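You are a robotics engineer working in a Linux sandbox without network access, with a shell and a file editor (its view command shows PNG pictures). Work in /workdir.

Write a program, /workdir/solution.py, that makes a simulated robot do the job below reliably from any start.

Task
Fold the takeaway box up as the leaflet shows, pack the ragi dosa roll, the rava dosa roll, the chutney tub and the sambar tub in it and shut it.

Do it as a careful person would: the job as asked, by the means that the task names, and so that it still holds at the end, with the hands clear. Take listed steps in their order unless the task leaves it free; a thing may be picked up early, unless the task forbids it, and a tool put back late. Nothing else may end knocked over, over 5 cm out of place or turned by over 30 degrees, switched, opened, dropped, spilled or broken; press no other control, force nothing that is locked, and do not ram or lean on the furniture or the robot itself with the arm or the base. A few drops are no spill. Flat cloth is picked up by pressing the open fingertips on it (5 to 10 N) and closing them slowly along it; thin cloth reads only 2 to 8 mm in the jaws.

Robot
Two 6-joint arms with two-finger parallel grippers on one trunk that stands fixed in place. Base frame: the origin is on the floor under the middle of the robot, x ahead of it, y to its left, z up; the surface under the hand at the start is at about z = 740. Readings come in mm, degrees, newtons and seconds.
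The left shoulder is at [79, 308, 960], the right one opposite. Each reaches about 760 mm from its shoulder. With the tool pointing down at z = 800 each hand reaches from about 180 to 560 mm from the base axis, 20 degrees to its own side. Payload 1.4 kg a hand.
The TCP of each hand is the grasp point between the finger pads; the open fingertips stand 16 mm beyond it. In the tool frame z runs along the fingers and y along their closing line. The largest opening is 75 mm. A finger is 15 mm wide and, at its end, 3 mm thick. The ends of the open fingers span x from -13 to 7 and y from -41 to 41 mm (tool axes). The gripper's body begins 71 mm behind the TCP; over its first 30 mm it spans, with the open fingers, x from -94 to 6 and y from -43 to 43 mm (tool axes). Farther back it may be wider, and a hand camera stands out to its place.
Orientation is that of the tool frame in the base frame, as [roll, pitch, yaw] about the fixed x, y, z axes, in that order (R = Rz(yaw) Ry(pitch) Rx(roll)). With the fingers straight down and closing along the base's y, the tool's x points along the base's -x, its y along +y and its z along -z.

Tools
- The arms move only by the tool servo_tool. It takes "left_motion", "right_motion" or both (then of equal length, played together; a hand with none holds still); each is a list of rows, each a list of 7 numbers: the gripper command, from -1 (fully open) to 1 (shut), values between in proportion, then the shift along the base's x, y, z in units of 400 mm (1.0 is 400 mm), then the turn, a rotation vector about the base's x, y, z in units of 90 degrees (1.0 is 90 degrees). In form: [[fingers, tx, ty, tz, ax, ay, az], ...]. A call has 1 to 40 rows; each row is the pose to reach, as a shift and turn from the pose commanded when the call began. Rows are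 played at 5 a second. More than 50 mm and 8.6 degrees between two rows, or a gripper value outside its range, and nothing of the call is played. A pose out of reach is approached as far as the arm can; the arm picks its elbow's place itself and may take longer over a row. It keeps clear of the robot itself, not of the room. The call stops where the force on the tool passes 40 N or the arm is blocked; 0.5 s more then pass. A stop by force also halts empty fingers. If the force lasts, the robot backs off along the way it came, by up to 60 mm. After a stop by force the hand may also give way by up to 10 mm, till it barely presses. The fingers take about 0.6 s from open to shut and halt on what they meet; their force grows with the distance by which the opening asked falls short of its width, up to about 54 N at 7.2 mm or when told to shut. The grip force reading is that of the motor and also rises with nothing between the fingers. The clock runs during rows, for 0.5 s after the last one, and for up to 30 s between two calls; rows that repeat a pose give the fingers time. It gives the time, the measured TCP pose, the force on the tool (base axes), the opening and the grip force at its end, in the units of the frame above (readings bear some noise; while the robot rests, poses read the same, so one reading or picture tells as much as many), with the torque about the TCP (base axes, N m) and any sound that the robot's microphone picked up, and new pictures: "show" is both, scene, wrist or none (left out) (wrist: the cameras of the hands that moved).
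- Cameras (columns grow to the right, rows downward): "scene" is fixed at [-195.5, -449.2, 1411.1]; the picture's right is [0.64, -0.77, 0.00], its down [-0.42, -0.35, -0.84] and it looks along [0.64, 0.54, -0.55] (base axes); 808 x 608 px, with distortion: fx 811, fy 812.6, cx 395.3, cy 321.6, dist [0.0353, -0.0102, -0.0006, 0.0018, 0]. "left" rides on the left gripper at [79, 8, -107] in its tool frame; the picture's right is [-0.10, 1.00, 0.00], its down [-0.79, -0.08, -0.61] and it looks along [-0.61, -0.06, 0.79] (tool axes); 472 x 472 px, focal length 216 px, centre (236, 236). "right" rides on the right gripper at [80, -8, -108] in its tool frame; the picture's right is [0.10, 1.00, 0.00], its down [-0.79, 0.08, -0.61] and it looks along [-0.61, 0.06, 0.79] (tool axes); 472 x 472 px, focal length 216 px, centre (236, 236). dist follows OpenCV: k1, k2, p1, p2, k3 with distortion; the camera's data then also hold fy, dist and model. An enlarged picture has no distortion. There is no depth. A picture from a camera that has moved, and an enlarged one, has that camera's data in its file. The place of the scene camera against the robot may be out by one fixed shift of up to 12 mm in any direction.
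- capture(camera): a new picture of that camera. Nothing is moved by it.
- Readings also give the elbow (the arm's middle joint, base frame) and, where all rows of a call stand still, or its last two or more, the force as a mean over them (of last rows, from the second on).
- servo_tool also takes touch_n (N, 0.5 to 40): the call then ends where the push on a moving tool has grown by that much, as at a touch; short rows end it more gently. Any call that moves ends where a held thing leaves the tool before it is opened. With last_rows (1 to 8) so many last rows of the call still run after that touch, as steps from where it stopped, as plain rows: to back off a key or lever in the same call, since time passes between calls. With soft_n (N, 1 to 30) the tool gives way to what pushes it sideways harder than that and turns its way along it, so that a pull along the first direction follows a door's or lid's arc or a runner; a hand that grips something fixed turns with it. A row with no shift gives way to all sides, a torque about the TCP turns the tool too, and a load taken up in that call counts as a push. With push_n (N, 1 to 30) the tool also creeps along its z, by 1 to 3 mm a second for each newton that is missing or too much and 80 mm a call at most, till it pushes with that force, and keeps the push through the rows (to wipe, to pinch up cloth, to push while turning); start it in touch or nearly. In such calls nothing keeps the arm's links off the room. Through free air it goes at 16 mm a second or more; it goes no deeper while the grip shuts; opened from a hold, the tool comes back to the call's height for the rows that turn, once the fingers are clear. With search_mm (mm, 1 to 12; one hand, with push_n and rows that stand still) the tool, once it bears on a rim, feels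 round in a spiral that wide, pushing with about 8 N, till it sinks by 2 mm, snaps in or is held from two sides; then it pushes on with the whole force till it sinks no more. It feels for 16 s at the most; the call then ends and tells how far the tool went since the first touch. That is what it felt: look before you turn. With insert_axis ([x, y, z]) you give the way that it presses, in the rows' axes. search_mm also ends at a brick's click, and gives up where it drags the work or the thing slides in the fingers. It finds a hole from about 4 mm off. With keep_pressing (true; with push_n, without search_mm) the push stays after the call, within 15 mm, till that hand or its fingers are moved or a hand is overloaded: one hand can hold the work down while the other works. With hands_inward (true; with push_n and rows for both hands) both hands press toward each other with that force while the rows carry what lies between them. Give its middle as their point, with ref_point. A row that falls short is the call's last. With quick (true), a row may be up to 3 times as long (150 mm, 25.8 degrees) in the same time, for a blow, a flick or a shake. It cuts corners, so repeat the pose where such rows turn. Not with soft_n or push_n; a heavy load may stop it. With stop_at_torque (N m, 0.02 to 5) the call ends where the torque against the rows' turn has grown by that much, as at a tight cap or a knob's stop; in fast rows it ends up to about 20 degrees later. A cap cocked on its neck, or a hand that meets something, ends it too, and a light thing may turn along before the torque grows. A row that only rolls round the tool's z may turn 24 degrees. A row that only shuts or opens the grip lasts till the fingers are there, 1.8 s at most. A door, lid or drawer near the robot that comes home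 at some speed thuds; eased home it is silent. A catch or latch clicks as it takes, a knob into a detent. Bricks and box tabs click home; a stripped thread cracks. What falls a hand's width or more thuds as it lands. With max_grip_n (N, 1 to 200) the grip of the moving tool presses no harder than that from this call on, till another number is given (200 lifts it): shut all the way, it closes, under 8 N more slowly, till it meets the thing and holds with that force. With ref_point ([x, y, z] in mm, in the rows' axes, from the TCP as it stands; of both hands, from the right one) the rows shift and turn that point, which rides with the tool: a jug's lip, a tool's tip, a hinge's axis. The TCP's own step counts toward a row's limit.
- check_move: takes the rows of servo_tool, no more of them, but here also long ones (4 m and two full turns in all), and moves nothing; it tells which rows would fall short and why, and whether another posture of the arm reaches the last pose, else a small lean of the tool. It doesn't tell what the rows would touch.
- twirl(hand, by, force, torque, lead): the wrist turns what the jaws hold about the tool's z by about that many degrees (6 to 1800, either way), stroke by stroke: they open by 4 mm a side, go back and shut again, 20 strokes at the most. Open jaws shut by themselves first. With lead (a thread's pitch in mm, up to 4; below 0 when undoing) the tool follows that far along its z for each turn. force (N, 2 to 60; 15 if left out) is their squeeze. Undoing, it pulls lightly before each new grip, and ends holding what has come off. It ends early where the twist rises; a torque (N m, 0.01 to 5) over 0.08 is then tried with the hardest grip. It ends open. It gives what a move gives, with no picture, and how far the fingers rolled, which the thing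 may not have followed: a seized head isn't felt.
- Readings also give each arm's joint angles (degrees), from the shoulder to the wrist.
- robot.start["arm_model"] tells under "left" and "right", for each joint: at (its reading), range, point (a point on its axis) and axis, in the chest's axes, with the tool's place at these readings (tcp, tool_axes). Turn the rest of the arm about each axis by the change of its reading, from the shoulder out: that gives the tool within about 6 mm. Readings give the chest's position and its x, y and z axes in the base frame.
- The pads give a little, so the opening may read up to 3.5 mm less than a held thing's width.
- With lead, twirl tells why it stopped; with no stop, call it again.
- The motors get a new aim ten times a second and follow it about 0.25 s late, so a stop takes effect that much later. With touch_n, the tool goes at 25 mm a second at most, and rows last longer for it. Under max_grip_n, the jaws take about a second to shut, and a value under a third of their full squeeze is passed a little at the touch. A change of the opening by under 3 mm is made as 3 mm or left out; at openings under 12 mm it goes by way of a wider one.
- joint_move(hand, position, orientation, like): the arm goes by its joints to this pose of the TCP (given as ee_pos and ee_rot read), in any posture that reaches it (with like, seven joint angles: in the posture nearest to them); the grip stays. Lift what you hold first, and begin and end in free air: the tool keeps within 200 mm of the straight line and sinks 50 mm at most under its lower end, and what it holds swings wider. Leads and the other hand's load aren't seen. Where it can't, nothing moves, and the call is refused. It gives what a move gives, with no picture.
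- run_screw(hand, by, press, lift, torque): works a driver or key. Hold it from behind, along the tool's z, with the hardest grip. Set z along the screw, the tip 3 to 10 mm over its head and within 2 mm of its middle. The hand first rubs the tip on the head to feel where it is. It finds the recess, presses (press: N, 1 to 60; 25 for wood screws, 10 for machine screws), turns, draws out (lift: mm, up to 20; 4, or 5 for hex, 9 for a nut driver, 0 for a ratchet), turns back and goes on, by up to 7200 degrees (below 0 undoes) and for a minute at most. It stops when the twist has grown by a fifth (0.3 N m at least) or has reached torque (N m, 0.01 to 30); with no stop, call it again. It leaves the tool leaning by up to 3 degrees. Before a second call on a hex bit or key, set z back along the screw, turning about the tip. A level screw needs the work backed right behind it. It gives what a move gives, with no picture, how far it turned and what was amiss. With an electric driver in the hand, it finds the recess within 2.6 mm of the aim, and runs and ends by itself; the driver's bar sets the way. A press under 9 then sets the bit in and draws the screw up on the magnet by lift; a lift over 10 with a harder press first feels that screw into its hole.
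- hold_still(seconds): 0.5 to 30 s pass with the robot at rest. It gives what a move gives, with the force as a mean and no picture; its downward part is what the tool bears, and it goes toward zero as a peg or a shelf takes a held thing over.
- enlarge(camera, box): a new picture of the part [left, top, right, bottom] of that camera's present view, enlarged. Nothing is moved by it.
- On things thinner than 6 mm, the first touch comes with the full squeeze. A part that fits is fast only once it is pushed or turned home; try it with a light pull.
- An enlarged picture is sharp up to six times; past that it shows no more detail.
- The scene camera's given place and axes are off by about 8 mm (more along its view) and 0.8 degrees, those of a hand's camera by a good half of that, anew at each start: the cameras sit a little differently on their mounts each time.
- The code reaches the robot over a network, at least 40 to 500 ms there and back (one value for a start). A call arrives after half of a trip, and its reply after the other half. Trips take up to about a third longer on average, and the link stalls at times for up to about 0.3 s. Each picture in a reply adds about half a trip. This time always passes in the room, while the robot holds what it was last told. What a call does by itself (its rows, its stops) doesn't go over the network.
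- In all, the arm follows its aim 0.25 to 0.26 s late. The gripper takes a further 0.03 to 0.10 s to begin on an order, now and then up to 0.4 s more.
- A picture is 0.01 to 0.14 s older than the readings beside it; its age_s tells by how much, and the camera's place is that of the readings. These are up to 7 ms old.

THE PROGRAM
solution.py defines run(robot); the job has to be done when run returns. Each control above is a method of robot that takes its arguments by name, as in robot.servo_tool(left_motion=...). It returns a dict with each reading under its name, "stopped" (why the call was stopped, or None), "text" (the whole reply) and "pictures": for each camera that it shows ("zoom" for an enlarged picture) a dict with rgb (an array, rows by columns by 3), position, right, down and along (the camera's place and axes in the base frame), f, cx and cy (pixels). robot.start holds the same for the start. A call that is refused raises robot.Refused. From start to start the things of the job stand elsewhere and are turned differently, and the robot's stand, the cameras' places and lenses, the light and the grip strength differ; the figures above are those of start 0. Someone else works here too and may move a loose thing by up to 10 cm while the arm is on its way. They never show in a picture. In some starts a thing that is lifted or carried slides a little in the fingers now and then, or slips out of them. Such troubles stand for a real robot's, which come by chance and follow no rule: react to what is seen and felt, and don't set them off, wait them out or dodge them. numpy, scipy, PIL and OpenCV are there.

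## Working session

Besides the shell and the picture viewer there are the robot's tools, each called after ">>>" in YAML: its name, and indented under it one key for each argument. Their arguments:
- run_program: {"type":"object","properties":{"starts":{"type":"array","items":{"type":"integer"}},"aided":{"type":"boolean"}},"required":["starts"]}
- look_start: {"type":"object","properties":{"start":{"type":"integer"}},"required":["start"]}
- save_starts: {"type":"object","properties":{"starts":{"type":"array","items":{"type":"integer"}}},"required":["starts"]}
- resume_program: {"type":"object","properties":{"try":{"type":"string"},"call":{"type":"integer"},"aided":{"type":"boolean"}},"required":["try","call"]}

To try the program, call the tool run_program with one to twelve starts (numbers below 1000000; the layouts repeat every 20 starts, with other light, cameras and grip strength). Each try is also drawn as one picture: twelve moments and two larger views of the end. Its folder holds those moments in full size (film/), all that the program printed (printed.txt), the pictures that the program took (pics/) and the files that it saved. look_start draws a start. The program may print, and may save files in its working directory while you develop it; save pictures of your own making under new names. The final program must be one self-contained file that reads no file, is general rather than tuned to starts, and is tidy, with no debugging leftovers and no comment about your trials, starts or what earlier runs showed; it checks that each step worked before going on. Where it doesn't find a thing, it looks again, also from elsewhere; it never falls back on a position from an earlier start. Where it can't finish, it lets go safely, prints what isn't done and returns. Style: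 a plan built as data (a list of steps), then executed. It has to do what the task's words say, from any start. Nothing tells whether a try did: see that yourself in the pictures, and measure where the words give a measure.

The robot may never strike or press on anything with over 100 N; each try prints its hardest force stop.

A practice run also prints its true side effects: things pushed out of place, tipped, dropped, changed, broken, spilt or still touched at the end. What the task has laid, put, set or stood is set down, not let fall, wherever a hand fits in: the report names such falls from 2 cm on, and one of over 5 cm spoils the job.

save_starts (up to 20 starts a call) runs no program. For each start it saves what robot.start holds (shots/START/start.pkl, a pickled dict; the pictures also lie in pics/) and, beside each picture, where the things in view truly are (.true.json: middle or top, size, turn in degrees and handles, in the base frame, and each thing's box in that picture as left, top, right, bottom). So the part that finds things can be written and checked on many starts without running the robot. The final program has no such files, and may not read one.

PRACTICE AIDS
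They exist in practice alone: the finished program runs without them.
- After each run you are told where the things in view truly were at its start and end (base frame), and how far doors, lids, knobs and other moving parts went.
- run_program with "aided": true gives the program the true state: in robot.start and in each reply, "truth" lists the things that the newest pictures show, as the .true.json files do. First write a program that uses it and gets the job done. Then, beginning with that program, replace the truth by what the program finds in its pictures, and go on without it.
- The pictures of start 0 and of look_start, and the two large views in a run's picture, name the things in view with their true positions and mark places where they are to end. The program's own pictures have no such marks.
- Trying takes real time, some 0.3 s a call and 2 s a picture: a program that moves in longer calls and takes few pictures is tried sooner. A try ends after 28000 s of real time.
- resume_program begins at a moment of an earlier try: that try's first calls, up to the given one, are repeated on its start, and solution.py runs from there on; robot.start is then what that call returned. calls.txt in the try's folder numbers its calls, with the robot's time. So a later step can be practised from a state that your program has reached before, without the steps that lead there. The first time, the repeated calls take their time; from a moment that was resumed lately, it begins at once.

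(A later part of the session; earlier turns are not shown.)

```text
truly, at the start (base frame, mm): takeaway box middle [340.0, 75.0, 741.0], turned 151.0 degrees; ragi dosa roll middle [341.0, -335.0, 756.0], turned -50.0 degrees; takeaway box inside top [339.0, 74.0, 743.0], turned 151.0 degrees; rava dosa roll middle [378.0, -382.0, 756.0], turned -53.0 degrees; chutney tub middle [217.0, 432.0, 754.0], turned -82.0 degrees; sambar tub middle [522.0, 582.0, 754.0], turned 162.0 degrees; takeaway box right front ear middle [297.0, 240.0, 741.0], turned to -0.0 degrees (shut 90.0, open 0.0); takeaway box front wall middle [400.0, 182.0, 741.0], turned to -0.0 degrees (shut 90.0, open 0.0); takeaway box wall top middle [415.0, 208.0, 741.0], turned to -0.0 degrees (shut 90.0, open 0.0); takeaway box inner wall middle [429.0, 234.0, 741.0], turned to -0.0 degrees (shut 90.0, open 0.0); takeaway box right side middle [237.0, 133.0, 741.0], turned to 0.0 degrees (shut 90.0, open 0.0); takeaway box back wall middle [279.0, -32.0, 741.0], turned to -0.0 degrees (shut 90.0, open 0.0); takeaway box lid middle [221.0, -135.0, 741.0], turned to 0.0 degrees (shut 90.0, open 0.0); takeaway box left back ear middle [382.0, -90.0, 741.0], turned to 0.0 degrees (shut 90.0, open 0.0); takeaway box right back ear middle [177.0, 26.0, 741.0], turned to 0.0 degrees (shut 90.0, open 0.0); takeaway box left lid wing middle [314.0, -191.0, 741.0], turned to 0.0 degrees (shut 90.0, open 0.0)
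truly, at the end (base frame, mm): steel dosa platter middle [360.0, -359.0, 744.0], turned -52.0 degrees; takeaway box left side middle [372.0, 94.0, 768.0], turned to 90.5 degrees (shut 90.0, open 0.0); takeaway box left lid wing middle [374.0, 91.0, 771.0], turned to 88.1 degrees (shut 90.0, open 0.0); takeaway box right side middle [366.0, -88.0, 768.0], turned to 89.7 degrees (shut 90.0, open 0.0); takeaway box right lid wing middle [368.0, -84.0, 771.0], turned to 88.1 degrees (shut 90.0, open 0.0); takeaway box right front ear middle [274.0, -56.0, 768.0], turned to 89.6 degrees (shut 90.0, open 0.0); takeaway box wall top middle [276.0, 6.0, 795.0], turned to 87.8 degrees (shut 90.0, open 0.0); takeaway box inner wall middle [280.0, 6.0, 769.0], turned to 91.4 degrees (shut 90.0, open 0.0); takeaway box front wall middle [272.0, 6.0, 768.0], turned to 89.5 degrees (shut 90.0, open 0.0); takeaway box lid flap middle [283.0, 6.0, 767.0], turned to 89.0 degrees (shut 90.0, open 0.0); takeaway box lid middle [374.0, 3.0, 792.0], turned to 91.3 degrees (shut 90.0, open 0.0)
truly, parts that move: takeaway box right front ear turns from 90 (shut) to 0 (open) degrees: -0 at the start, -72.1 to 162.9 on the way, 89.6 at the end; takeaway box front wall turns from 90 (shut) to 0 (open) degrees: -0 at the start, -0 to 90.5 on the way, 89.5 at the end; takeaway box wall top turns from 90 (shut) to 0 (open) degrees: -0 at the start, -0 to 97.9 on the way, 87.8 at the end; takeaway box inner wall turns from 90 (shut) to 0 (open) degrees: -0 at the start, -0 to 106 on the way, 91.4 at the end; takeaway box right side turns from 90 (shut) to 0 (open) degrees: 0 at the start, 0 to 161.1 on the way, 89.7 at the end; takeaway box back wall turns from 90 (shut) to 0 (open) degrees: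 -0 at the start, -0.2 to 90.5 on the way, 90.4 at the end; takeaway box lid turns from 90 (shut) to 0 (open) degrees: 0 at the start, -1.6 to 91.3 on the way, 91.3 at the end; takeaway box left back ear turns from 90 (shut) to 0 (open) degrees: 0 at the start, -78.8 to 161.7 on the way, 92.5 at the end
The box is folded, packed and shut.

start 204: the program ran to its end; ended at 1348 s after 707 calls; force stops 0; side effects: none; picture: runs/109_start204/film.png
truly, at the start (base frame, mm): takeaway box middle [378.0, 45.0, 741.0], turned 177.0 degrees; ragi dosa roll middle [561.0, -424.0, 756.0], turned -138.0 degrees; takeaway box inside top [378.0, 43.0, 743.0], turned 177.0 degrees; rava dosa roll middle [516.0, -462.0, 756.0], turned -141.0 degrees; chutney tub middle [393.0, 341.0, 754.0], turned -67.0 degrees; sambar tub middle [485.0, 417.0, 754.0], turned 84.0 degrees; takeaway box lid middle [367.0, -196.0, 741.0], turned to 0.0 degrees (shut 90.0, open 0.0); takeaway box left lid wing middle [475.0, -204.0, 741.0], turned to 0.0 degrees (shut 90.0, open 0.0); takeaway box lid flap middle [362.0, -309.0, 741.0], turned to 0.0 degrees (shut 90.0, open 0.0); takeaway box right front ear middle [265.0, 172.0, 741.0], turned to -0.0 degrees (shut 90.0, open 0.0); takeaway box right lid wing middle [259.0, -195.0, 741.0], turned to 0.0 degrees (shut 90.0, open 0.0); takeaway box back wall middle [372.0, -78.0, 741.0], turned to -0.0 degrees (shut 90.0, open 0.0); takeaway box right side middle [260.0, 50.0, 741.0], turned to 0.0 degrees (shut 90.0, open 0.0); takeaway box front wall middle [383.0, 168.0, 741.0], turned to -0.0 degrees (shut 90.0, open 0.0); takeaway box wall top middle [384.0, 198.0, 741.0], turned to -0.0 degrees (shut 90.0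, open 0.0); takeaway box inner wall middle [386.0, 227.0, 741.0], turned to -0.0 degrees (shut 90.0, open 0.0)
truly, at the end (base frame, mm): takeaway box middle [342.0, 23.0, 741.0], turned -91.0 degrees; steel dosa platter middle [539.0, -443.0, 744.0], turned -140.0 degrees; takeaway box left side middle [345.0, 114.0, 768.0], turned to 90.2 degrees (shut 90.0, open 0.0); takeaway box left lid wing middle [346.0, 110.0, 772.0], turned to 88.1 degrees (shut 90.0, open 0.0); takeaway box right side middle [340.0, -69.0, 768.0], turned to 89.4 degrees (shut 90.0, open 0.0); takeaway box right lid wing middle [342.0, -65.0, 772.0], turned to 88.0 degrees (shut 90.0, open 0.0); takeaway box wall top middle [249.0, 25.0, 795.0], turned to 88.2 degrees (shut 90.0, open 0.0); takeaway box lid middle [347.0, 22.0, 793.0], turned to 91.3 degrees (shut 90.0, open 0.0); takeaway box lid flap middle [256.0, 25.0, 769.0], turned to 88.9 degrees (shut 90.0, open 0.0); takeaway box inner wall middle [253.0, 25.0, 769.0], turned to 91.1 degrees (shut 90.0, open 0.0); takeaway box front wall middle [245.0, 25.0, 768.0], turned to 89.5 degrees (shut 90.0, open 0.0); takeaway box back wall middle [439.0, 20.0, 768.0], turned to 89.8 degrees (shut 90.0, open 0.0)
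truly, parts that move: takeaway box lid turns from 90 (shut) to 0 (open) degrees: 0 at the start, -1.6 to 91.3 on the way, 91.3 at the end; takeaway box left lid wing turns from 90 (shut) to 0 (open) degrees: 0 at the start, 0 to 141.7 on the way, 88.1 at the end; takeaway box lid flap turns from 90 (shut) to 0 (open) degrees: 0 at the start, -24.6 to 127.1 on the way, 88.9 at the end; takeaway box right front ear turns from 90 (shut) to 0 (open) degrees: -0 at the start, -72.7 to 163.6 on the way, 89.6 at the end; takeaway box right lid wing turns from 90 (shut) to 0 (open) degrees: 0 at the start, 0 to 136.1 on the way, 88 at the end; takeaway box back wall turns from 90 (shut) to 0 (open) degrees: -0 at the start, -0.4 to 90.5 on the way, 89.8 at the end; takeaway box right side turns from 90 (shut) to 0 (open) degrees: 0 at the start, 0 to 161.4 on the way, 89.4 at the end; takeaway box front wall turns from 90 (shut) to 0 (open) degrees: -0 at the start, -0 to 90.5 on the way, 89.5 at the end
The box is folded, packed and shut.

start 205: the program ran to its end; ended at 1456 s after 721 calls; force stops 0; side effects: none; picture: runs/109_start205/film.png
truly, at the start (base frame, mm): takeaway box middle [407.0, 28.0, 741.0], turned 161.0 degrees; ragi dosa roll middle [550.0, -489.0, 756.0], turned -71.0 degrees; rava dosa roll middle [568.0, -547.0, 756.0], turned -74.0 degrees; chutney tub middle [325.0, 354.0, 754.0], turned 168.0 degrees; sambar tub middle [636.0, 238.0, 754.0], turned 30.0 degrees; takeaway box lid flap middle [290.0, -308.0, 741.0], turned to 0.0 degrees (shut 90.0, open 0.0); steel dosa platter middle [559.0, -518.0, 744.0], turned -73.0 degrees; takeaway box right front ear middle [335.0, 182.0, 741.0], turned to 0.0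 degrees (shut 90.0, open 0.0); takeaway box inner wall middle [466.0, 200.0, 741.0], turned to 0.0 degrees (shut 90.0, open 0.0); takeaway box left lid wing middle [428.0, -239.0, 741.0], turned to 0.0 degrees (shut 90.0, open 0.0); takeaway box wall top middle [457.0, 172.0, 741.0], turned to 0.0 degrees (shut 90.0, open 0.0); takeaway box lid middle [328.0, -200.0, 741.0], turned to 0.0 degrees (shut 90.0, open 0.0); takeaway box front wall middle [447.0, 144.0, 741.0], turned to 0.0 degrees (shut 90.0, open 0.0); takeaway box right lid wing middle [224.0, -168.0, 741.0], turned to 0.0 degrees (shut 90.0, open 0.0)
truly, at the end (base frame, mm): takeaway box middle [366.0, 13.0, 741.0], turned -91.0 degrees; steel dosa platter middle [559.0, -518.0, 744.0], turned -73.0 degrees; takeaway box left side middle [368.0, 105.0, 768.0], turned to 89.3 degrees (shut 90.0, open 0.0); takeaway box left lid wing middle [371.0, 100.0, 773.0], turned to 88.0 degrees (shut 90.0, open 0.0); takeaway box right side middle [364.0, -79.0, 768.0], turned to 89.9 degrees (shut 90.0, open 0.0); takeaway box right lid wing middle [367.0, -75.0, 773.0], turned to 88.1 degrees (shut 90.0, open 0.0); takeaway box wall top middle [273.0, 15.0, 795.0], turned to 80.9 degrees (shut 90.0, open 0.0); takeaway box lid flap middle [281.0, 15.0, 771.0], turned to 87.8 degrees (shut 90.0, open 0.0); takeaway box inner wall middle [276.0, 15.0, 769.0], turned to 98.3 degrees (shut 90.0, open 0.0); takeaway box lid middle [373.0, 13.0, 794.0], turned to 92.1 degrees (shut 90.0, open 0.0); takeaway box front wall middle [269.0, 15.0, 768.0], turned to 89.5 degrees (shut 90.0, open 0.0)
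truly, parts that move: takeaway box lid flap turns from 90 (shut) to 0 (open) degrees: 0 at the start, -27.8 to 111.8 on the way, 87.8 at the end; takeaway box right front ear turns from 90 (shut) to 0 (open) degrees: 0 at the start, -76.5 to 162.5 on the way, 89.6 at the end; takeaway box inner wall turns from 90 (shut) to 0 (open) degrees: 0 at the start, 0 to 110.9 on the way, 98.3 at the end; takeaway box left lid wing turns from 90 (shut) to 0 (open) degrees: 0 at the start, 0 to 130 on the way, 88 at the end; takeaway box wall top turns from 90 (shut) to 0 (open) degrees: 0 at the start, 0 to 97.6 on the way, 80.9 at the end; takeaway box lid turns from 90 (shut) to 0 (open) degrees: 0 at the start, -1.6 to 92.1 on the way, 92.1 at the end; takeaway box front wall turns from 90 (shut) to 0 (open) degrees: 0 at the start, 0 to 90.5 on the way, 89.5 at the end; takeaway box right lid wing turns from 90 (shut) to 0 (open) degrees: 0 at the start, 0 to 127.6 on the way, 88.1 at the end
ragi dosa roll: the ragi dosa roll is not where it was
The box is folded, packed and shut.

start 206: the program ran to its end; ended at 2018 s after 810 calls; force stops 1, the hardest at 47 N; side effects: none; picture: runs/109_start206/film.png
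truly, at the start (base frame, mm): takeaway box middle [321.0, 159.0, 741.0], turned 171.0 degrees; ragi dosa roll middle [362.0, -323.0, 756.0], turned 116.0 degrees; takeaway box inside top [321.0, 158.0, 743.0], turned 171.0 degrees; rava dosa roll middle [337.0, -268.0, 756.0], turned 113.0 degrees; chutney tub middle [481.0, 442.0, 754.0], turned -121.0 degrees; sambar tub middle [399.0, 592.0, 754.0], turned -62.0 degrees; takeaway box wall top middle [344.0, 311.0, 741.0], turned to -0.0 degrees (shut 90.0, open 0.0); takeaway box front wall middle [340.0, 281.0, 741.0], turned to -0.0 degrees (shut 90.0, open 0.0); takeaway box back wall middle [303.0, 38.0, 741.0], turned to -0.0 degrees (shut 90.0, open 0.0); takeaway box inner wall middle [349.0, 340.0, 741.0], turned to -0.0 degrees (shut 90.0, open 0.0); takeaway box lid middle [285.0, -79.0, 741.0], turned to 0.0 degrees (shut 90.0, open 0.0); takeaway box right front ear middle [223.0, 298.0, 741.0], turned to -0.0 degrees (shut 90.0, open 0.0); takeaway box right back ear middle [186.0, 56.0, 741.0], turned to 0.0 degrees (shut 90.0, open 0.0); takeaway box right lid wing middle [178.0, -66.0, 741.0], turned to 0.0 degrees (shut 90.0, open 0.0); takeaway box left lid wing middle [391.0, -99.0, 741.0], turned to 0.0 degrees (shut 90.0, open 0.0); takeaway box left back ear middle [419.0, 20.0, 741.0], turned to 0.0 degrees (shut 90.0, open 0.0)
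truly, at the end (base frame, mm): takeaway box middle [355.0, 2.0, 741.0], turned -92.0 degrees; steel dosa platter middle [353.0, -304.0, 744.0], turned 109.0 degrees; takeaway box left side middle [358.0, 94.0, 768.0], turned to 89.5 degrees (shut 90.0, open 0.0); takeaway box right side middle [351.0, -90.0, 768.0], turned to 89.5 degrees (shut 90.0, open 0.0); takeaway box left lid wing middle [362.0, 90.0, 771.0], turned to 88.0 degrees (shut 90.0, open 0.0); takeaway box right lid wing middle [355.0, -86.0, 771.0], turned to 88.0 degrees (shut 90.0, open 0.0); takeaway box right front ear middle [259.0, -57.0, 768.0], turned to 89.6 degrees (shut 90.0, open 0.0); takeaway box wall top middle [261.0, 6.0, 795.0], turned to 88.3 degrees (shut 90.0, open 0.0); takeaway box inner wall middle [265.0, 6.0, 769.0], turned to 91.0 degrees (shut 90.0, open 0.0); takeaway box lid flap middle [269.0, 5.0, 768.0], turned to 87.1 degrees (shut 90.0, open 0.0); takeaway box front wall middle [258.0, 6.0, 768.0], turned to 89.5 degrees (shut 90.0, open 0.0); takeaway box lid middle [361.0, 2.0, 792.0], turned to 92.9 degrees (shut 90.0, open 0.0); leaflet middle [685.0, 240.0, 873.0], turned -75.0 degrees
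truly, parts that move: takeaway box wall top turns from 90 (shut) to 0 (open) degrees: -0 at the start, -0 to 97.8 on the way, 88.3 at the end; takeaway box front wall turns from 90 (shut) to 0 (open) degrees: -0 at the start, -0 to 90.5 on the way, 89.5 at the end; takeaway box back wall turns from 90 (shut) to 0 (open) degrees: -0 at the start, -1 to 90.5 on the way, 88.6 at the end; takeaway box inner wall turns from 90 (shut) to 0 (open) degrees: -0 at the start, -0 to 109 on the way, 91 at the end; takeaway box lid turns from 90 (shut) to 0 (open) degrees: 0 at the start, -1.6 to 92.9 on the way, 92.9 at the end; takeaway box right front ear turns from 90 (shut) to 0 (open) degrees: -0 at the start, -68.8 to 163.2 on the way, 89.6 at the end; takeaway box right back ear turns from 90 (shut) to 0 (open) degrees: 0 at the start, -76.3 to 162.2 on the way, 89.5 at the end; takeaway box right lid wing turns from 90 (shut) to 0 (open) degrees: 0 at the start, 0 to 135.9 on the way, 88 at the end
right side: stopped in row 2 (left hand): the force on the tool passed its limit at 47 N (the readings are from after the stop); the commanded pose is now the measured one
The box is folded, packed and shut.

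start 207: the program ran to its end; ended at 1786 s after 815 calls; force stops 1, the hardest at 40 N; side effects: none; picture: runs/109_start207/film.png
truly, at the start (base frame, mm): takeaway box middle [327.0, 103.0, 741.0], turned 169.0 degrees; ragi dosa roll middle [580.0, -230.0, 756.0], turned -153.0 degrees; takeaway box inside top [326.0, 102.0, 743.0], turned 169.0 degrees; rava dosa roll middle [525.0, -256.0, 756.0], turned -156.0 degrees; chutney tub middle [352.0, 462.0, 754.0], turned 136.0 degrees; sambar tub middle [599.0, 492.0, 754.0], turned 129.0 degrees; takeaway box front wall middle [350.0, 224.0, 741.0], turned to -0.0 degrees (shut 90.0, open 0.0); takeaway box wall top middle [356.0, 254.0, 741.0], turned to -0.0 degrees (shut 90.0, open 0.0); takeaway box inner wall middle [361.0, 283.0, 741.0], turned to -0.0 degrees (shut 90.0, open 0.0); takeaway box right front ear middle [234.0, 246.0, 741.0], turned to -0.0 degrees (shut 90.0, open 0.0); takeaway box right side middle [211.0, 126.0, 741.0], turned to 0.0 degrees (shut 90.0, open 0.0); takeaway box left front ear middle [466.0, 201.0, 741.0], turned to -0.0 degrees (shut 90.0, open 0.0); takeaway box left side middle [443.0, 81.0, 741.0], turned to 0.0 degrees (shut 90.0, open 0.0); takeaway box lid flap middle [260.0, -245.0, 741.0], turned to 0.0 degrees (shut 90.0, open 0.0); takeaway box back wall middle [303.0, -18.0, 741.0], turned to -0.0 degrees (shut 90.0, open 0.0); takeaway box right back ear middle [188.0, 5.0, 741.0], turned to 0.0 degrees (shut 90.0, open 0.0)
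truly, at the end (base frame, mm): takeaway box middle [364.0, -5.0, 741.0], turned -90.0 degrees; takeaway box right side middle [363.0, -97.0, 768.0], turned to 90.0 degrees (shut 90.0, open 0.0); takeaway box right lid wing middle [366.0, -93.0, 774.0], turned to 88.1 degrees (shut 90.0, open 0.0); takeaway box left side middle [364.0, 86.0, 768.0], turned to 91.0 degrees (shut 90.0, open 0.0); takeaway box left lid wing middle [367.0, 82.0, 774.0], turned to 88.3 degrees (shut 90.0, open 0.0); steel dosa platter middle [555.0, -243.0, 744.0], turned -156.0 degrees; takeaway box wall top middle [270.0, -5.0, 795.0], turned to 84.9 degrees (shut 90.0, open 0.0); takeaway box lid middle [370.0, -5.0, 795.0], turned to 91.6 degrees (shut 90.0, open 0.0); takeaway box lid flap middle [278.0, -5.0, 772.0], turned to 88.3 degrees (shut 90.0, open 0.0); takeaway box inner wall middle [274.0, -5.0, 769.0], turned to 94.3 degrees (shut 90.0, open 0.0); takeaway box front wall middle [267.0, -5.0, 768.0], turned to 89.5 degrees (shut 90.0, open 0.0); leaflet middle [669.0, 196.0, 873.0], turned -94.0 degrees
truly, parts that move: takeaway box front wall turns from 90 (shut) to 0 (open) degrees: -0 at the start, -0.7 to 90.5 on the way, 89.5 at the end; takeaway box wall top turns from 90 (shut) to 0 (open) degrees: -0 at the start, -0 to 98.1 on the way, 84.9 at the end; takeaway box inner wall turns from 90 (shut) to 0 (open) degrees: -0 at the start, -0 to 110.9 on the way, 94.3 at the end; takeaway box right front ear turns from 90 (shut) to 0 (open) degrees: -0 at the start, -73.4 to 163.3 on the way, 89.6 at the end; takeaway box right side turns from 90 (shut) to 0 (open) degrees: 0 at the start, 0 to 161.1 on the way, 90 at the end; takeaway box left front ear turns from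 90 (shut) to 0 (open) degrees: -0 at the start, -77.2 to 151.8 on the way, 89.6 at the end; takeaway box left side turns from 90 (shut) to 0 (open) degrees: 0 at the start, 0 to 161.5 on the way, 91 at the end; takeaway box lid flap turns from 90 (shut) to 0 (open) degrees: 0 at the start, -24.8 to 116.4 on the way, 88.3 at the end
right side: stopped in row 3 (right hand): the force on the tool passed its limit at 40 N (the readings are from after the stop); the commanded pose is now the measured one
The box is folded, packed and shut.

start 208: the program ran to its end; ended at 1757 s after 857 calls; force stops 1, the hardest at 40 N; side effects: none; picture: runs/109_start208/film.png
truly, at the start (base frame, mm): takeaway box middle [393.0, 65.0, 741.0], turned 16.0 degrees; ragi dosa roll middle [433.0, -387.0, 756.0], turned 12.0 degrees; takeaway box inside top [393.0, 67.0, 743.0], turned 16.0 degrees; rava dosa roll middle [492.0, -377.0, 756.0], turned 9.0 degrees; chutney tub middle [346.0, 513.0, 754.0], turned -39.0 degrees; sambar tub middle [551.0, 339.0, 754.0], turned -77.0 degrees; takeaway box left front ear middle [314.0, -85.0, 741.0], turned to -0.0 degrees (shut 90.0, open 0.0); takeaway box lid flap middle [294.0, 406.0, 741.0], turned to 0.0 degrees (shut 90.0, open 0.0); takeaway box wall top middle [436.0, -82.0, 741.0], turned to -0.0 degrees (shut 90.0, open 0.0); takeaway box front wall middle [428.0, -53.0, 741.0], turned to -0.0 degrees (shut 90.0, open 0.0); takeaway box inner wall middle [444.0, -110.0, 741.0], turned to -0.0 degrees (shut 90.0, open 0.0); takeaway box left side middle [280.0, 32.0, 741.0], turned to 0.0 degrees (shut 90.0, open 0.0); takeaway box right lid wing middle [429.0, 331.0, 741.0], turned to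 0.0 degrees (shut 90.0, open 0.0); takeaway box lid middle [326.0, 297.0, 741.0], turned to 0.0 degrees (shut 90.0, open 0.0); takeaway box right front ear middle [541.0, -19.0, 741.0], turned to -0.0 degrees (shut 90.0, open 0.0); takeaway box left lid wing middle [221.0, 270.0, 741.0], turned to 0.0 degrees (shut 90.0, open 0.0)
truly, at the end (base frame, mm): takeaway box inside top [350.0, -10.0, 743.0], turned -91.0 degrees; steel dosa platter middle [463.0, -382.0, 744.0], turned 10.0 degrees; takeaway box right side middle [347.0, -101.0, 768.0], turned to 89.8 degrees (shut 90.0, open 0.0); takeaway box right lid wing middle [349.0, -98.0, 770.0], turned to 88.1 degrees (shut 90.0, open 0.0); takeaway box left side middle [349.0, 82.0, 768.0], turned to 90.1 degrees (shut 90.0, open 0.0); takeaway box left lid wing middle [352.0, 78.0, 770.0], turned to 88.1 degrees (shut 90.0, open 0.0); takeaway box wall top middle [255.0, -9.0, 794.0], turned to 94.8 degrees (shut 90.0, open 0.0); takeaway box lid middle [353.0, -10.0, 791.0], turned to 92.0 degrees (shut 90.0, open 0.0); takeaway box inner wall middle [259.0, -9.0, 768.0], turned to 84.5 degrees (shut 90.0, open 0.0); takeaway box front wall middle [251.0, -9.0, 768.0], turned to 89.5 degrees (shut 90.0, open 0.0); takeaway box lid flap middle [262.0, -9.0, 766.0], turned to 88.2 degrees (shut 90.0, open 0.0); takeaway box back wall middle [445.0, -11.0, 768.0], turned to 90.1 degrees (shut 90.0, open 0.0)
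truly, parts that move: takeaway box left front ear turns from 90 (shut) to 0 (open) degrees: -0 at the start, -72.4 to 162.6 on the way, 89.6 at the end; takeaway box lid flap turns from 90 (shut) to 0 (open) degrees: 0 at the start, -21.9 to 126.6 on the way, 88.2 at the end; takeaway box wall top turns from 90 (shut) to 0 (open) degrees: -0 at the start, -0.1 to 97.7 on the way, 94.8 at the end; takeaway box front wall turns from 90 (shut) to 0 (open) degrees: -0 at the start, -0 to 90.5 on the way, 89.5 at the end; takeaway box inner wall turns from 90 (shut) to 0 (open) degrees: -0 at the start, -0 to 110.8 on the way, 84.5 at the end; takeaway box left side turns from 90 (shut) to 0 (open) degrees: 0 at the start, 0 to 161.2 on the way, 90.1 at the end; takeaway box right lid wing turns from 90 (shut) to 0 (open) degrees: 0 at the start, 0 to 139.2 on the way, 88.1 at the end; takeaway box lid turns from 90 (shut) to 0 (open) degrees: 0 at the start, -1.6 to 92 on the way, 92 at the end
left side: stopped in row 3 (left hand): the force on the tool passed its limit at 40 N (the readings are from after the stop); the commanded pose is now the measured one
The box is folded, packed and shut.

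start 209: the program ran to its end; ended at 1483 s after 746 calls; force stops 0; side effects: none; picture: runs/109_start209/film.png
truly, at the start (base frame, mm): takeaway box middle [339.0, 168.0, 741.0], turned -162.0 degrees; ragi dosa roll middle [402.0, -346.0, 756.0], turned 172.0 degrees; takeaway box inside top [339.0, 166.0, 743.0], turned -162.0 degrees; rava dosa roll middle [343.0, -336.0, 756.0], turned 169.0 degrees; chutney tub middle [481.0, 536.0, 754.0], turned -151.0 degrees; sambar tub middle [567.0, 475.0, 754.0], turned -89.0 degrees; takeaway box front wall middle [301.0, 285.0, 741.0], turned to -0.0 degrees (shut 90.0, open 0.0); takeaway box wall top middle [292.0, 314.0, 741.0], turned to -0.0 degrees (shut 90.0, open 0.0); takeaway box inner wall middle [283.0, 342.0, 741.0], turned to -0.0 degrees (shut 90.0, open 0.0); steel dosa platter middle [372.0, -341.0, 744.0], turned 170.0 degrees; takeaway box right front ear middle [189.0, 248.0, 741.0], turned to -0.0 degrees (shut 90.0, open 0.0); takeaway box left front ear middle [413.0, 321.0, 741.0], turned to -0.0 degrees (shut 90.0, open 0.0); takeaway box right side middle [226.0, 132.0, 741.0], turned to 0.0 degrees (shut 90.0, open 0.0); takeaway box left side middle [451.0, 204.0, 741.0], turned to 0.0 degrees (shut 90.0, open 0.0); takeaway box back wall middle [377.0, 51.0, 741.0], turned to -0.0 degrees (shut 90.0, open 0.0); takeaway box right back ear middle [264.0, 15.0, 741.0], turned to 0.0 degrees (shut 90.0, open 0.0)
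truly, at the end (base frame, mm): takeaway box middle [356.0, -6.0, 741.0], turned -91.0 degrees; steel dosa platter middle [373.0, -341.0, 744.0], turned 170.0 degrees; takeaway box right side middle [354.0, -98.0, 768.0], turned to 90.0 degrees (shut 90.0, open 0.0); takeaway box right lid wing middle [357.0, -94.0, 773.0], turned to 88.1 degrees (shut 90.0, open 0.0); takeaway box left side middle [358.0, 85.0, 768.0], turned to 89.8 degrees (shut 90.0, open 0.0); takeaway box left lid wing middle [360.0, 81.0, 773.0], turned to 88.0 degrees (shut 90.0, open 0.0); takeaway box left front ear middle [264.0, 58.0, 768.0], turned to 89.6 degrees (shut 90.0, open 0.0); takeaway box wall top middle [262.0, -5.0, 794.0], turned to 93.5 degrees (shut 90.0, open 0.0); takeaway box lid middle [362.0, -7.0, 794.0], turned to 91.6 degrees (shut 90.0, open 0.0); takeaway box lid flap middle [270.0, -5.0, 771.0], turned to 88.4 degrees (shut 90.0, open 0.0); takeaway box inner wall middle [266.0, -5.0, 768.0], turned to 85.7 degrees (shut 90.0, open 0.0); takeaway box front wall middle [259.0, -5.0, 768.0], turned to 89.5 degrees (shut 90.0, open 0.0); takeaway box back wall middle [453.0, -8.0, 768.0], turned to 88.9 degrees (shut 90.0, open 0.0)
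truly, parts that move: takeaway box front wall turns from 90 (shut) to 0 (open) degrees: -0 at the start, -0 to 90.5 on the way, 89.5 at the end; takeaway box wall top turns from 90 (shut) to 0 (open) degrees: -0 at the start, -0 to 97.6 on the way, 93.5 at the end; takeaway box inner wall turns from 90 (shut) to 0 (open) degrees: -0 at the start, -0 to 109 on the way, 85.7 at the end; takeaway box right front ear turns from 90 (shut) to 0 (open) degrees: -0 at the start, -74.9 to 162.3 on the way, 89.6 at the end; takeaway box left front ear turns from 90 (shut) to 0 (open) degrees: -0 at the start, -78.9 to 158.4 on the way, 89.6 at the end; takeaway box right side turns from 90 (shut) to 0 (open) degrees: 0 at the start, 0 to 161.1 on the way, 90 at the end; takeaway box left side turns from 90 (shut) to 0 (open) degrees: 0 at the start, 0 to 161.8 on the way, 89.8 at the end; takeaway box back wall turns from 90 (shut) to 0 (open) degrees: -0 at the start, -0.2 to 90.5 on the way, 88.9 at the end
The box is folded, packed and shut.

start 210: the program ran to its end; ended at 1517 s after 729 calls; force stops 0; side effects: none; picture: runs/109_start210/film.png
truly, at the start (base frame, mm): takeaway box middle [546.0, 139.0, 741.0], turned 147.0 degrees; ragi dosa roll middle [604.0, -279.0, 756.0], turned -106.0 degrees; takeaway box inside top [545.0, 138.0, 743.0], turned 147.0 degrees; rava dosa roll middle [586.0, -336.0, 756.0], turned -109.0 degrees; chutney tub middle [436.0, 447.0, 754.0], turned -157.0 degrees; sambar tub middle [661.0, 528.0, 754.0], turned -24.0 degrees; takeaway box right side middle [446.0, 203.0, 741.0], turned to 0.0 degrees (shut 90.0, open 0.0); takeaway box right back ear middle [380.0, 99.0, 741.0], turned to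 0.0 degrees (shut 90.0, open 0.0); takeaway box right front ear middle [513.0, 306.0, 741.0], turned to -0.0 degrees (shut 90.0, open 0.0); takeaway box lid flap middle [354.0, -160.0, 741.0], turned to 0.0 degrees (shut 90.0, open 0.0); takeaway box right lid wing middle [323.0, -9.0, 741.0], turned to 0.0 degrees (shut 90.0, open 0.0); takeaway box back wall middle [479.0, 35.0, 741.0], turned to -0.0 degrees (shut 90.0, open 0.0); takeaway box front wall middle [612.0, 243.0, 741.0], turned to -0.0 degrees (shut 90.0, open 0.0); takeaway box wall top middle [629.0, 268.0, 741.0], turned to -0.0 degrees (shut 90.0, open 0.0); steel dosa platter middle [595.0, -307.0, 744.0], turned -108.0 degrees; takeaway box inner wall middle [644.0, 293.0, 741.0], turned to -0.0 degrees (shut 90.0, open 0.0)
truly, at the end (base frame, mm): takeaway box middle [378.0, 16.0, 741.0], turned -93.0 degrees; takeaway box left side middle [382.0, 108.0, 768.0], turned to 89.3 degrees (shut 90.0, open 0.0); takeaway box left lid wing middle [383.0, 104.0, 772.0], turned to 88.0 degrees (shut 90.0, open 0.0); steel dosa platter middle [595.0, -307.0, 744.0], turned -108.0 degrees; takeaway box right side middle [374.0, -75.0, 768.0], turned to 89.6 degrees (shut 90.0, open 0.0); takeaway box right lid wing middle [376.0, -72.0, 772.0], turned to 88.0 degrees (shut 90.0, open 0.0); takeaway box wall top middle [285.0, 20.0, 795.0], turned to 87.0 degrees (shut 90.0, open 0.0); takeaway box lid flap middle [292.0, 20.0, 770.0], turned to 90.0 degrees (shut 90.0, open 0.0); takeaway box inner wall middle [288.0, 20.0, 769.0], turned to 92.2 degrees (shut 90.0, open 0.0); takeaway box front wall middle [281.0, 20.0, 768.0], turned to 89.5 degrees (shut 90.0, open 0.0); takeaway box lid middle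 [383.0, 16.0, 793.0], turned to 90.3 degrees (shut 90.0, open 0.0)
truly, parts that move: takeaway box right side turns from 90 (shut) to 0 (open) degrees: 0 at the start, 0 to 161.2 on the way, 89.6 at the end; takeaway box right back ear turns from 90 (shut) to 0 (open) degrees: 0 at the start, -78.3 to 163 on the way, 90 at the end; takeaway box right front ear turns from 90 (shut) to 0 (open) degrees: -0 at the start, -74.7 to 162.8 on the way, 89.6 at the end; takeaway box lid flap turns from 90 (shut) to 0 (open) degrees: 0 at the start, -27 to 127.4 on the way, 90 at the end; takeaway box right lid wing turns from 90 (shut) to 0 (open) degrees: 0 at the start, 0 to 138.3 on the way, 88 at the end; takeaway box back wall turns from 90 (shut) to 0 (open) degrees: -0 at the start, -2.9 to 90.5 on the way, 90.4 at the end; takeaway box front wall turns from 90 (shut) to 0 (open) degrees: -0 at the start, -0 to 90.5 on the way, 89.5 at the end; takeaway box wall top turns from 90 (shut) to 0 (open) degrees: -0 at the start, -0 to 97.5 on the way, 87 at the end
lid: the left hand fell short
The box is folded, packed and shut.

start 211: the program ran to its end; ended at 1729 s after 847 calls; force stops 0; side effects: none; picture: runs/109_start211/film.png
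truly, at the start (base frame, mm): takeaway box middle [310.0, 31.0, 741.0], turned 177.0 degrees; ragi dosa roll middle [320.0, -549.0, 756.0], turned 64.0 degrees; takeaway box inside top [310.0, 30.0, 743.0], turned 177.0 degrees; rava dosa roll middle [349.0, -496.0, 756.0], turned 61.0 degrees; chutney tub middle [353.0, 330.0, 754.0], turned -159.0 degrees; sambar tub middle [579.0, 346.0, 754.0], turned 154.0 degrees; steel dosa platter middle [334.0, -522.0, 744.0], turned 62.0 degrees; takeaway box front wall middle [316.0, 155.0, 741.0], turned to -0.0 degrees (shut 90.0, open 0.0); takeaway box wall top middle [317.0, 184.0, 741.0], turned to -0.0 degrees (shut 90.0, open 0.0); takeaway box left side middle [428.0, 26.0, 741.0], turned to 0.0 degrees (shut 90.0, open 0.0); takeaway box inner wall middle [318.0, 214.0, 741.0], turned to -0.0 degrees (shut 90.0, open 0.0); takeaway box left front ear middle [433.0, 148.0, 741.0], turned to -0.0 degrees (shut 90.0, open 0.0); takeaway box right side middle [192.0, 37.0, 741.0], turned to 0.0 degrees (shut 90.0, open 0.0); takeaway box right front ear middle [198.0, 159.0, 741.0], turned to -0.0 degrees (shut 90.0, open 0.0); takeaway box back wall middle [304.0, -92.0, 741.0], turned to -0.0 degrees (shut 90.0, open 0.0); takeaway box left back ear middle [422.0, -97.0, 741.0], turned to 0.0 degrees (shut 90.0, open 0.0)
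truly, at the end (base frame, mm): takeaway box middle [366.0, 5.0, 741.0], turned -89.0 degrees; steel dosa platter middle [334.0, -522.0, 744.0], turned 62.0 degrees; takeaway box right side middle [367.0, -86.0, 768.0], turned to 89.8 degrees (shut 90.0, open 0.0); takeaway box right lid wing middle [369.0, -82.0, 771.0], turned to 88.1 degrees (shut 90.0, open 0.0); takeaway box left side middle [366.0, 97.0, 768.0], turned to 90.4 degrees (shut 90.0, open 0.0); takeaway box left lid wing middle [367.0, 93.0, 771.0], turned to 88.1 degrees (shut 90.0, open 0.0); takeaway box wall top middle [273.0, 5.0, 794.0], turned to 93.1 degrees (shut 90.0, open 0.0); takeaway box lid middle [371.0, 6.0, 792.0], turned to 91.3 degrees (shut 90.0, open 0.0); takeaway box lid flap middle [280.0, 5.0, 768.0], turned to 89.0 degrees (shut 90.0, open 0.0); takeaway box inner wall middle [277.0, 5.0, 768.0], turned to 86.1 degrees (shut 90.0, open 0.0); takeaway box front wall middle [270.0, 5.0, 768.0], turned to 89.5 degrees (shut 90.0, open 0.0)
truly, parts that move: takeaway box front wall turns from 90 (shut) to 0 (open) degrees: -0 at the start, -0 to 90.5 on the way, 89.5 at the end; takeaway box wall top turns from 90 (shut) to 0 (open) degrees: -0 at the start, -0.1 to 97.8 on the way, 93.1 at the end; takeaway box left side turns from 90 (shut) to 0 (open) degrees: 0 at the start, 0 to 161 on the way, 90.4 at the end; takeaway box inner wall turns from 90 (shut) to 0 (open) degrees: -0 at the start, -0 to 110.1 on the way, 86.1 at the end; takeaway box left front ear turns from 90 (shut) to 0 (open) degrees: -0 at the start, -73.9 to 157.1 on the way, 89.6 at the end; takeaway box right side turns from 90 (shut) to 0 (open) degrees: 0 at the start, 0 to 160.7 on the way,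 89.8 at the end; takeaway box right front ear turns from 90 (shut) to 0 (open) degrees: -0 at the start, -68.7 to 163.5 on the way, 89.6 at the end; takeaway box back wall turns from 90 (shut) to 0 (open) degrees: -0 at the start, -0.6 to 90.5 on the way, 90.2 at the end
right side: the finger slipped off the wall's edge
right side: the finger slipped off the wall's edge
right side: the finger slipped off the wall's edge
The box is folded, packed and shut.
```

```bash
cd /workdir; cmp solution.py final_v1.py && echo same; ls runs/109_start205 runs/109_start205/film; python3 -c "
from PIL import Image
print(Image.open('runs/109_start205/film.png').size)"; ls runs/109_start205/pics | tail -3; ls runs/109_start205/pics | wc -l
```

```text
same
runs/109_start205:
calls.txt
film
film.png
pics
printed.txt
solution.py

runs/109_start205/film:
00_0s.png
01_53s.png
02_88s.png
03_144s.png
04_227s.png
05_328s.png
06_508s.png
07_662s.png
08_815s.png
09_1034s.png
10_1212s.png
11_1456s.png
(1280, 1000)
780_left.png
783_right.json
783_right.png
232
```

View /workdir/runs/109_start205/film.png

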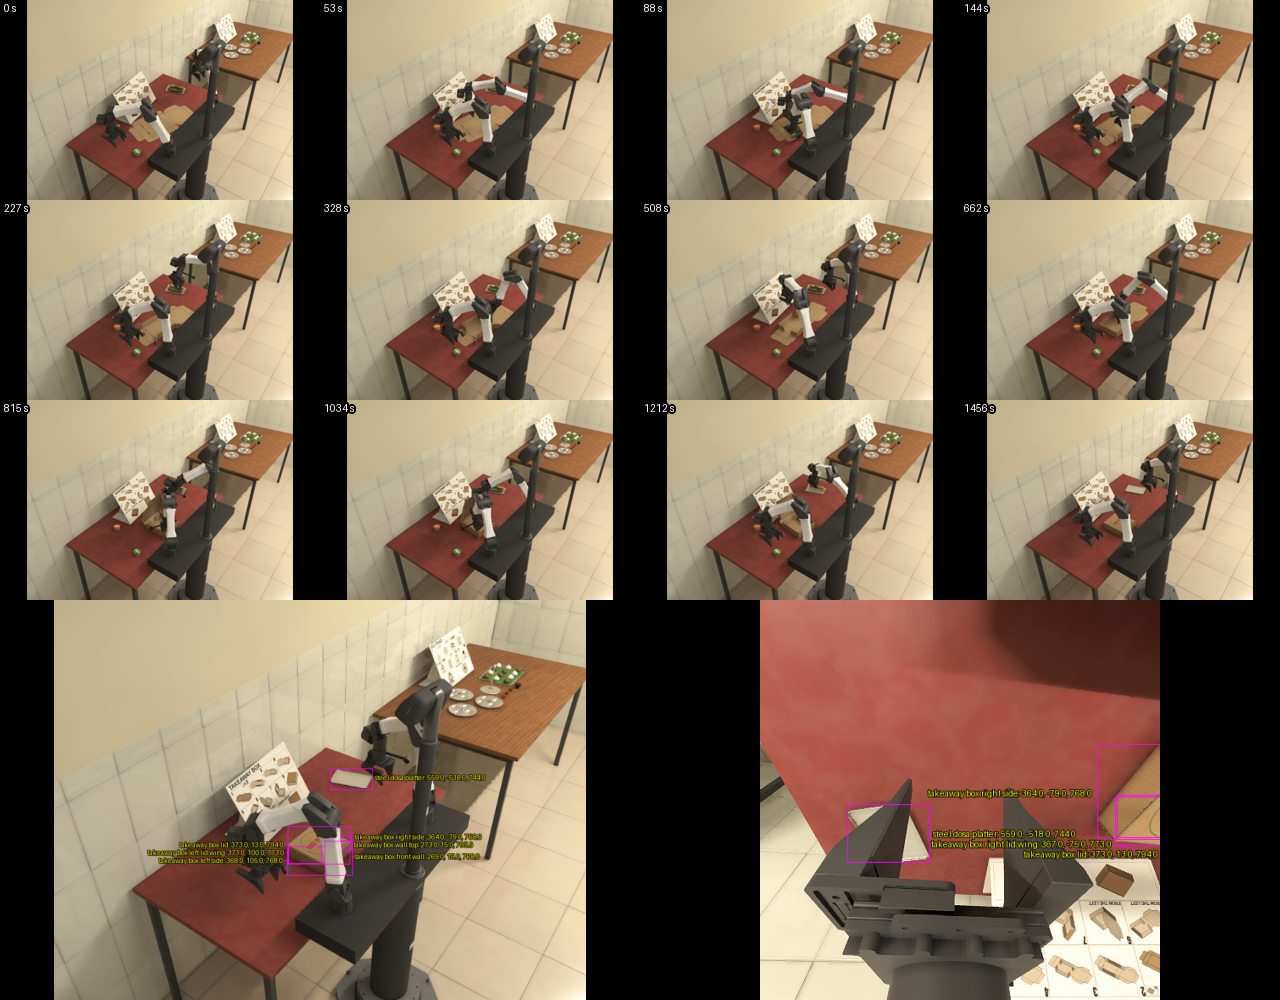

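```bash
cd /workdir; cat > tmp/endviews.py <<'E'
import glob,sys,json,numpy as np,cv2,os
def load(p):
    im=cv2.imread(p); return im
def crop(p,centre):
    j=json.load(open(p[:-4]+'.json')); im=load(p)
    d=np.array(centre)-j['position']; z=d@j['along']
    if z<50: return None,0
    u=j['cx']+j['f']*(d@j['right'])/z; v=j['cy']+j['f']*(d@j['down'])/z
    r=j['f']*175/z
    M=np.array([[150/r,0,150-u*150/r],[0,150/r,150-v*150/r]])
    return cv2.warpAffine(im,M,(300,300),flags=cv2.INTER_CUBIC),z
def colours(im):
    l=np.log(cv2.GaussianBlur(im.astype(np.float32),(0,0),1.5)+4); red=l[...,2]-l[...,1]; y=l[...,1]-l[...,0]
    return (red<-0.2).sum(), ((red>0.4)&(y>0.75)).sum()
rows=[]
for s in range(200,212):
    P=sorted(glob.glob(f'runs/109_start{s}/pics/*.png'),key=lambda p:int(os.path.basename(p).split('_')[0]))
    C=[crop(p,(365,5,765)) for p in P[-60:]]
    # the latest picture from afar in which the green bands and the orange lid show inside the box
    cand=[i for i,(im,z) in enumerate(C) if im is not None and z>250 and colours(im[70:230,70:230])[0]>1200 and colours(im[70:230,70:230])[1]>500]
    ims=[C[cand[-1]][0] if cand else np.zeros((300,300,3),np.uint8),C[-2][0],C[-1][0]]
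    cv2.putText(ims[0],str(s),(5,22),0,0.8,(255,255,255),2); rows.append(np.hstack(ims))
for k in (0,1):
    r=rows[6*k:6*k+6]; cv2.imwrite(f'tmp/end{k}.png',np.hstack([np.vstack(r[:3]),np.vstack(r[3:])]))
E
python3 tmp/endviews.py; cat runs/109_start205/pics/783_right.json | head -c 400
```

```text
{"position": [274.5, -135.4, 1053.7], "right": [-0.0934, 0.8517, 0.5156], "down": [0.7176, -0.3014, 0.6278], "along": [0.6901, 0.4287, -0.5831], "f": 215.7, "cx": 236.0, "cy": 236.0, "age_s": 0.112}
```

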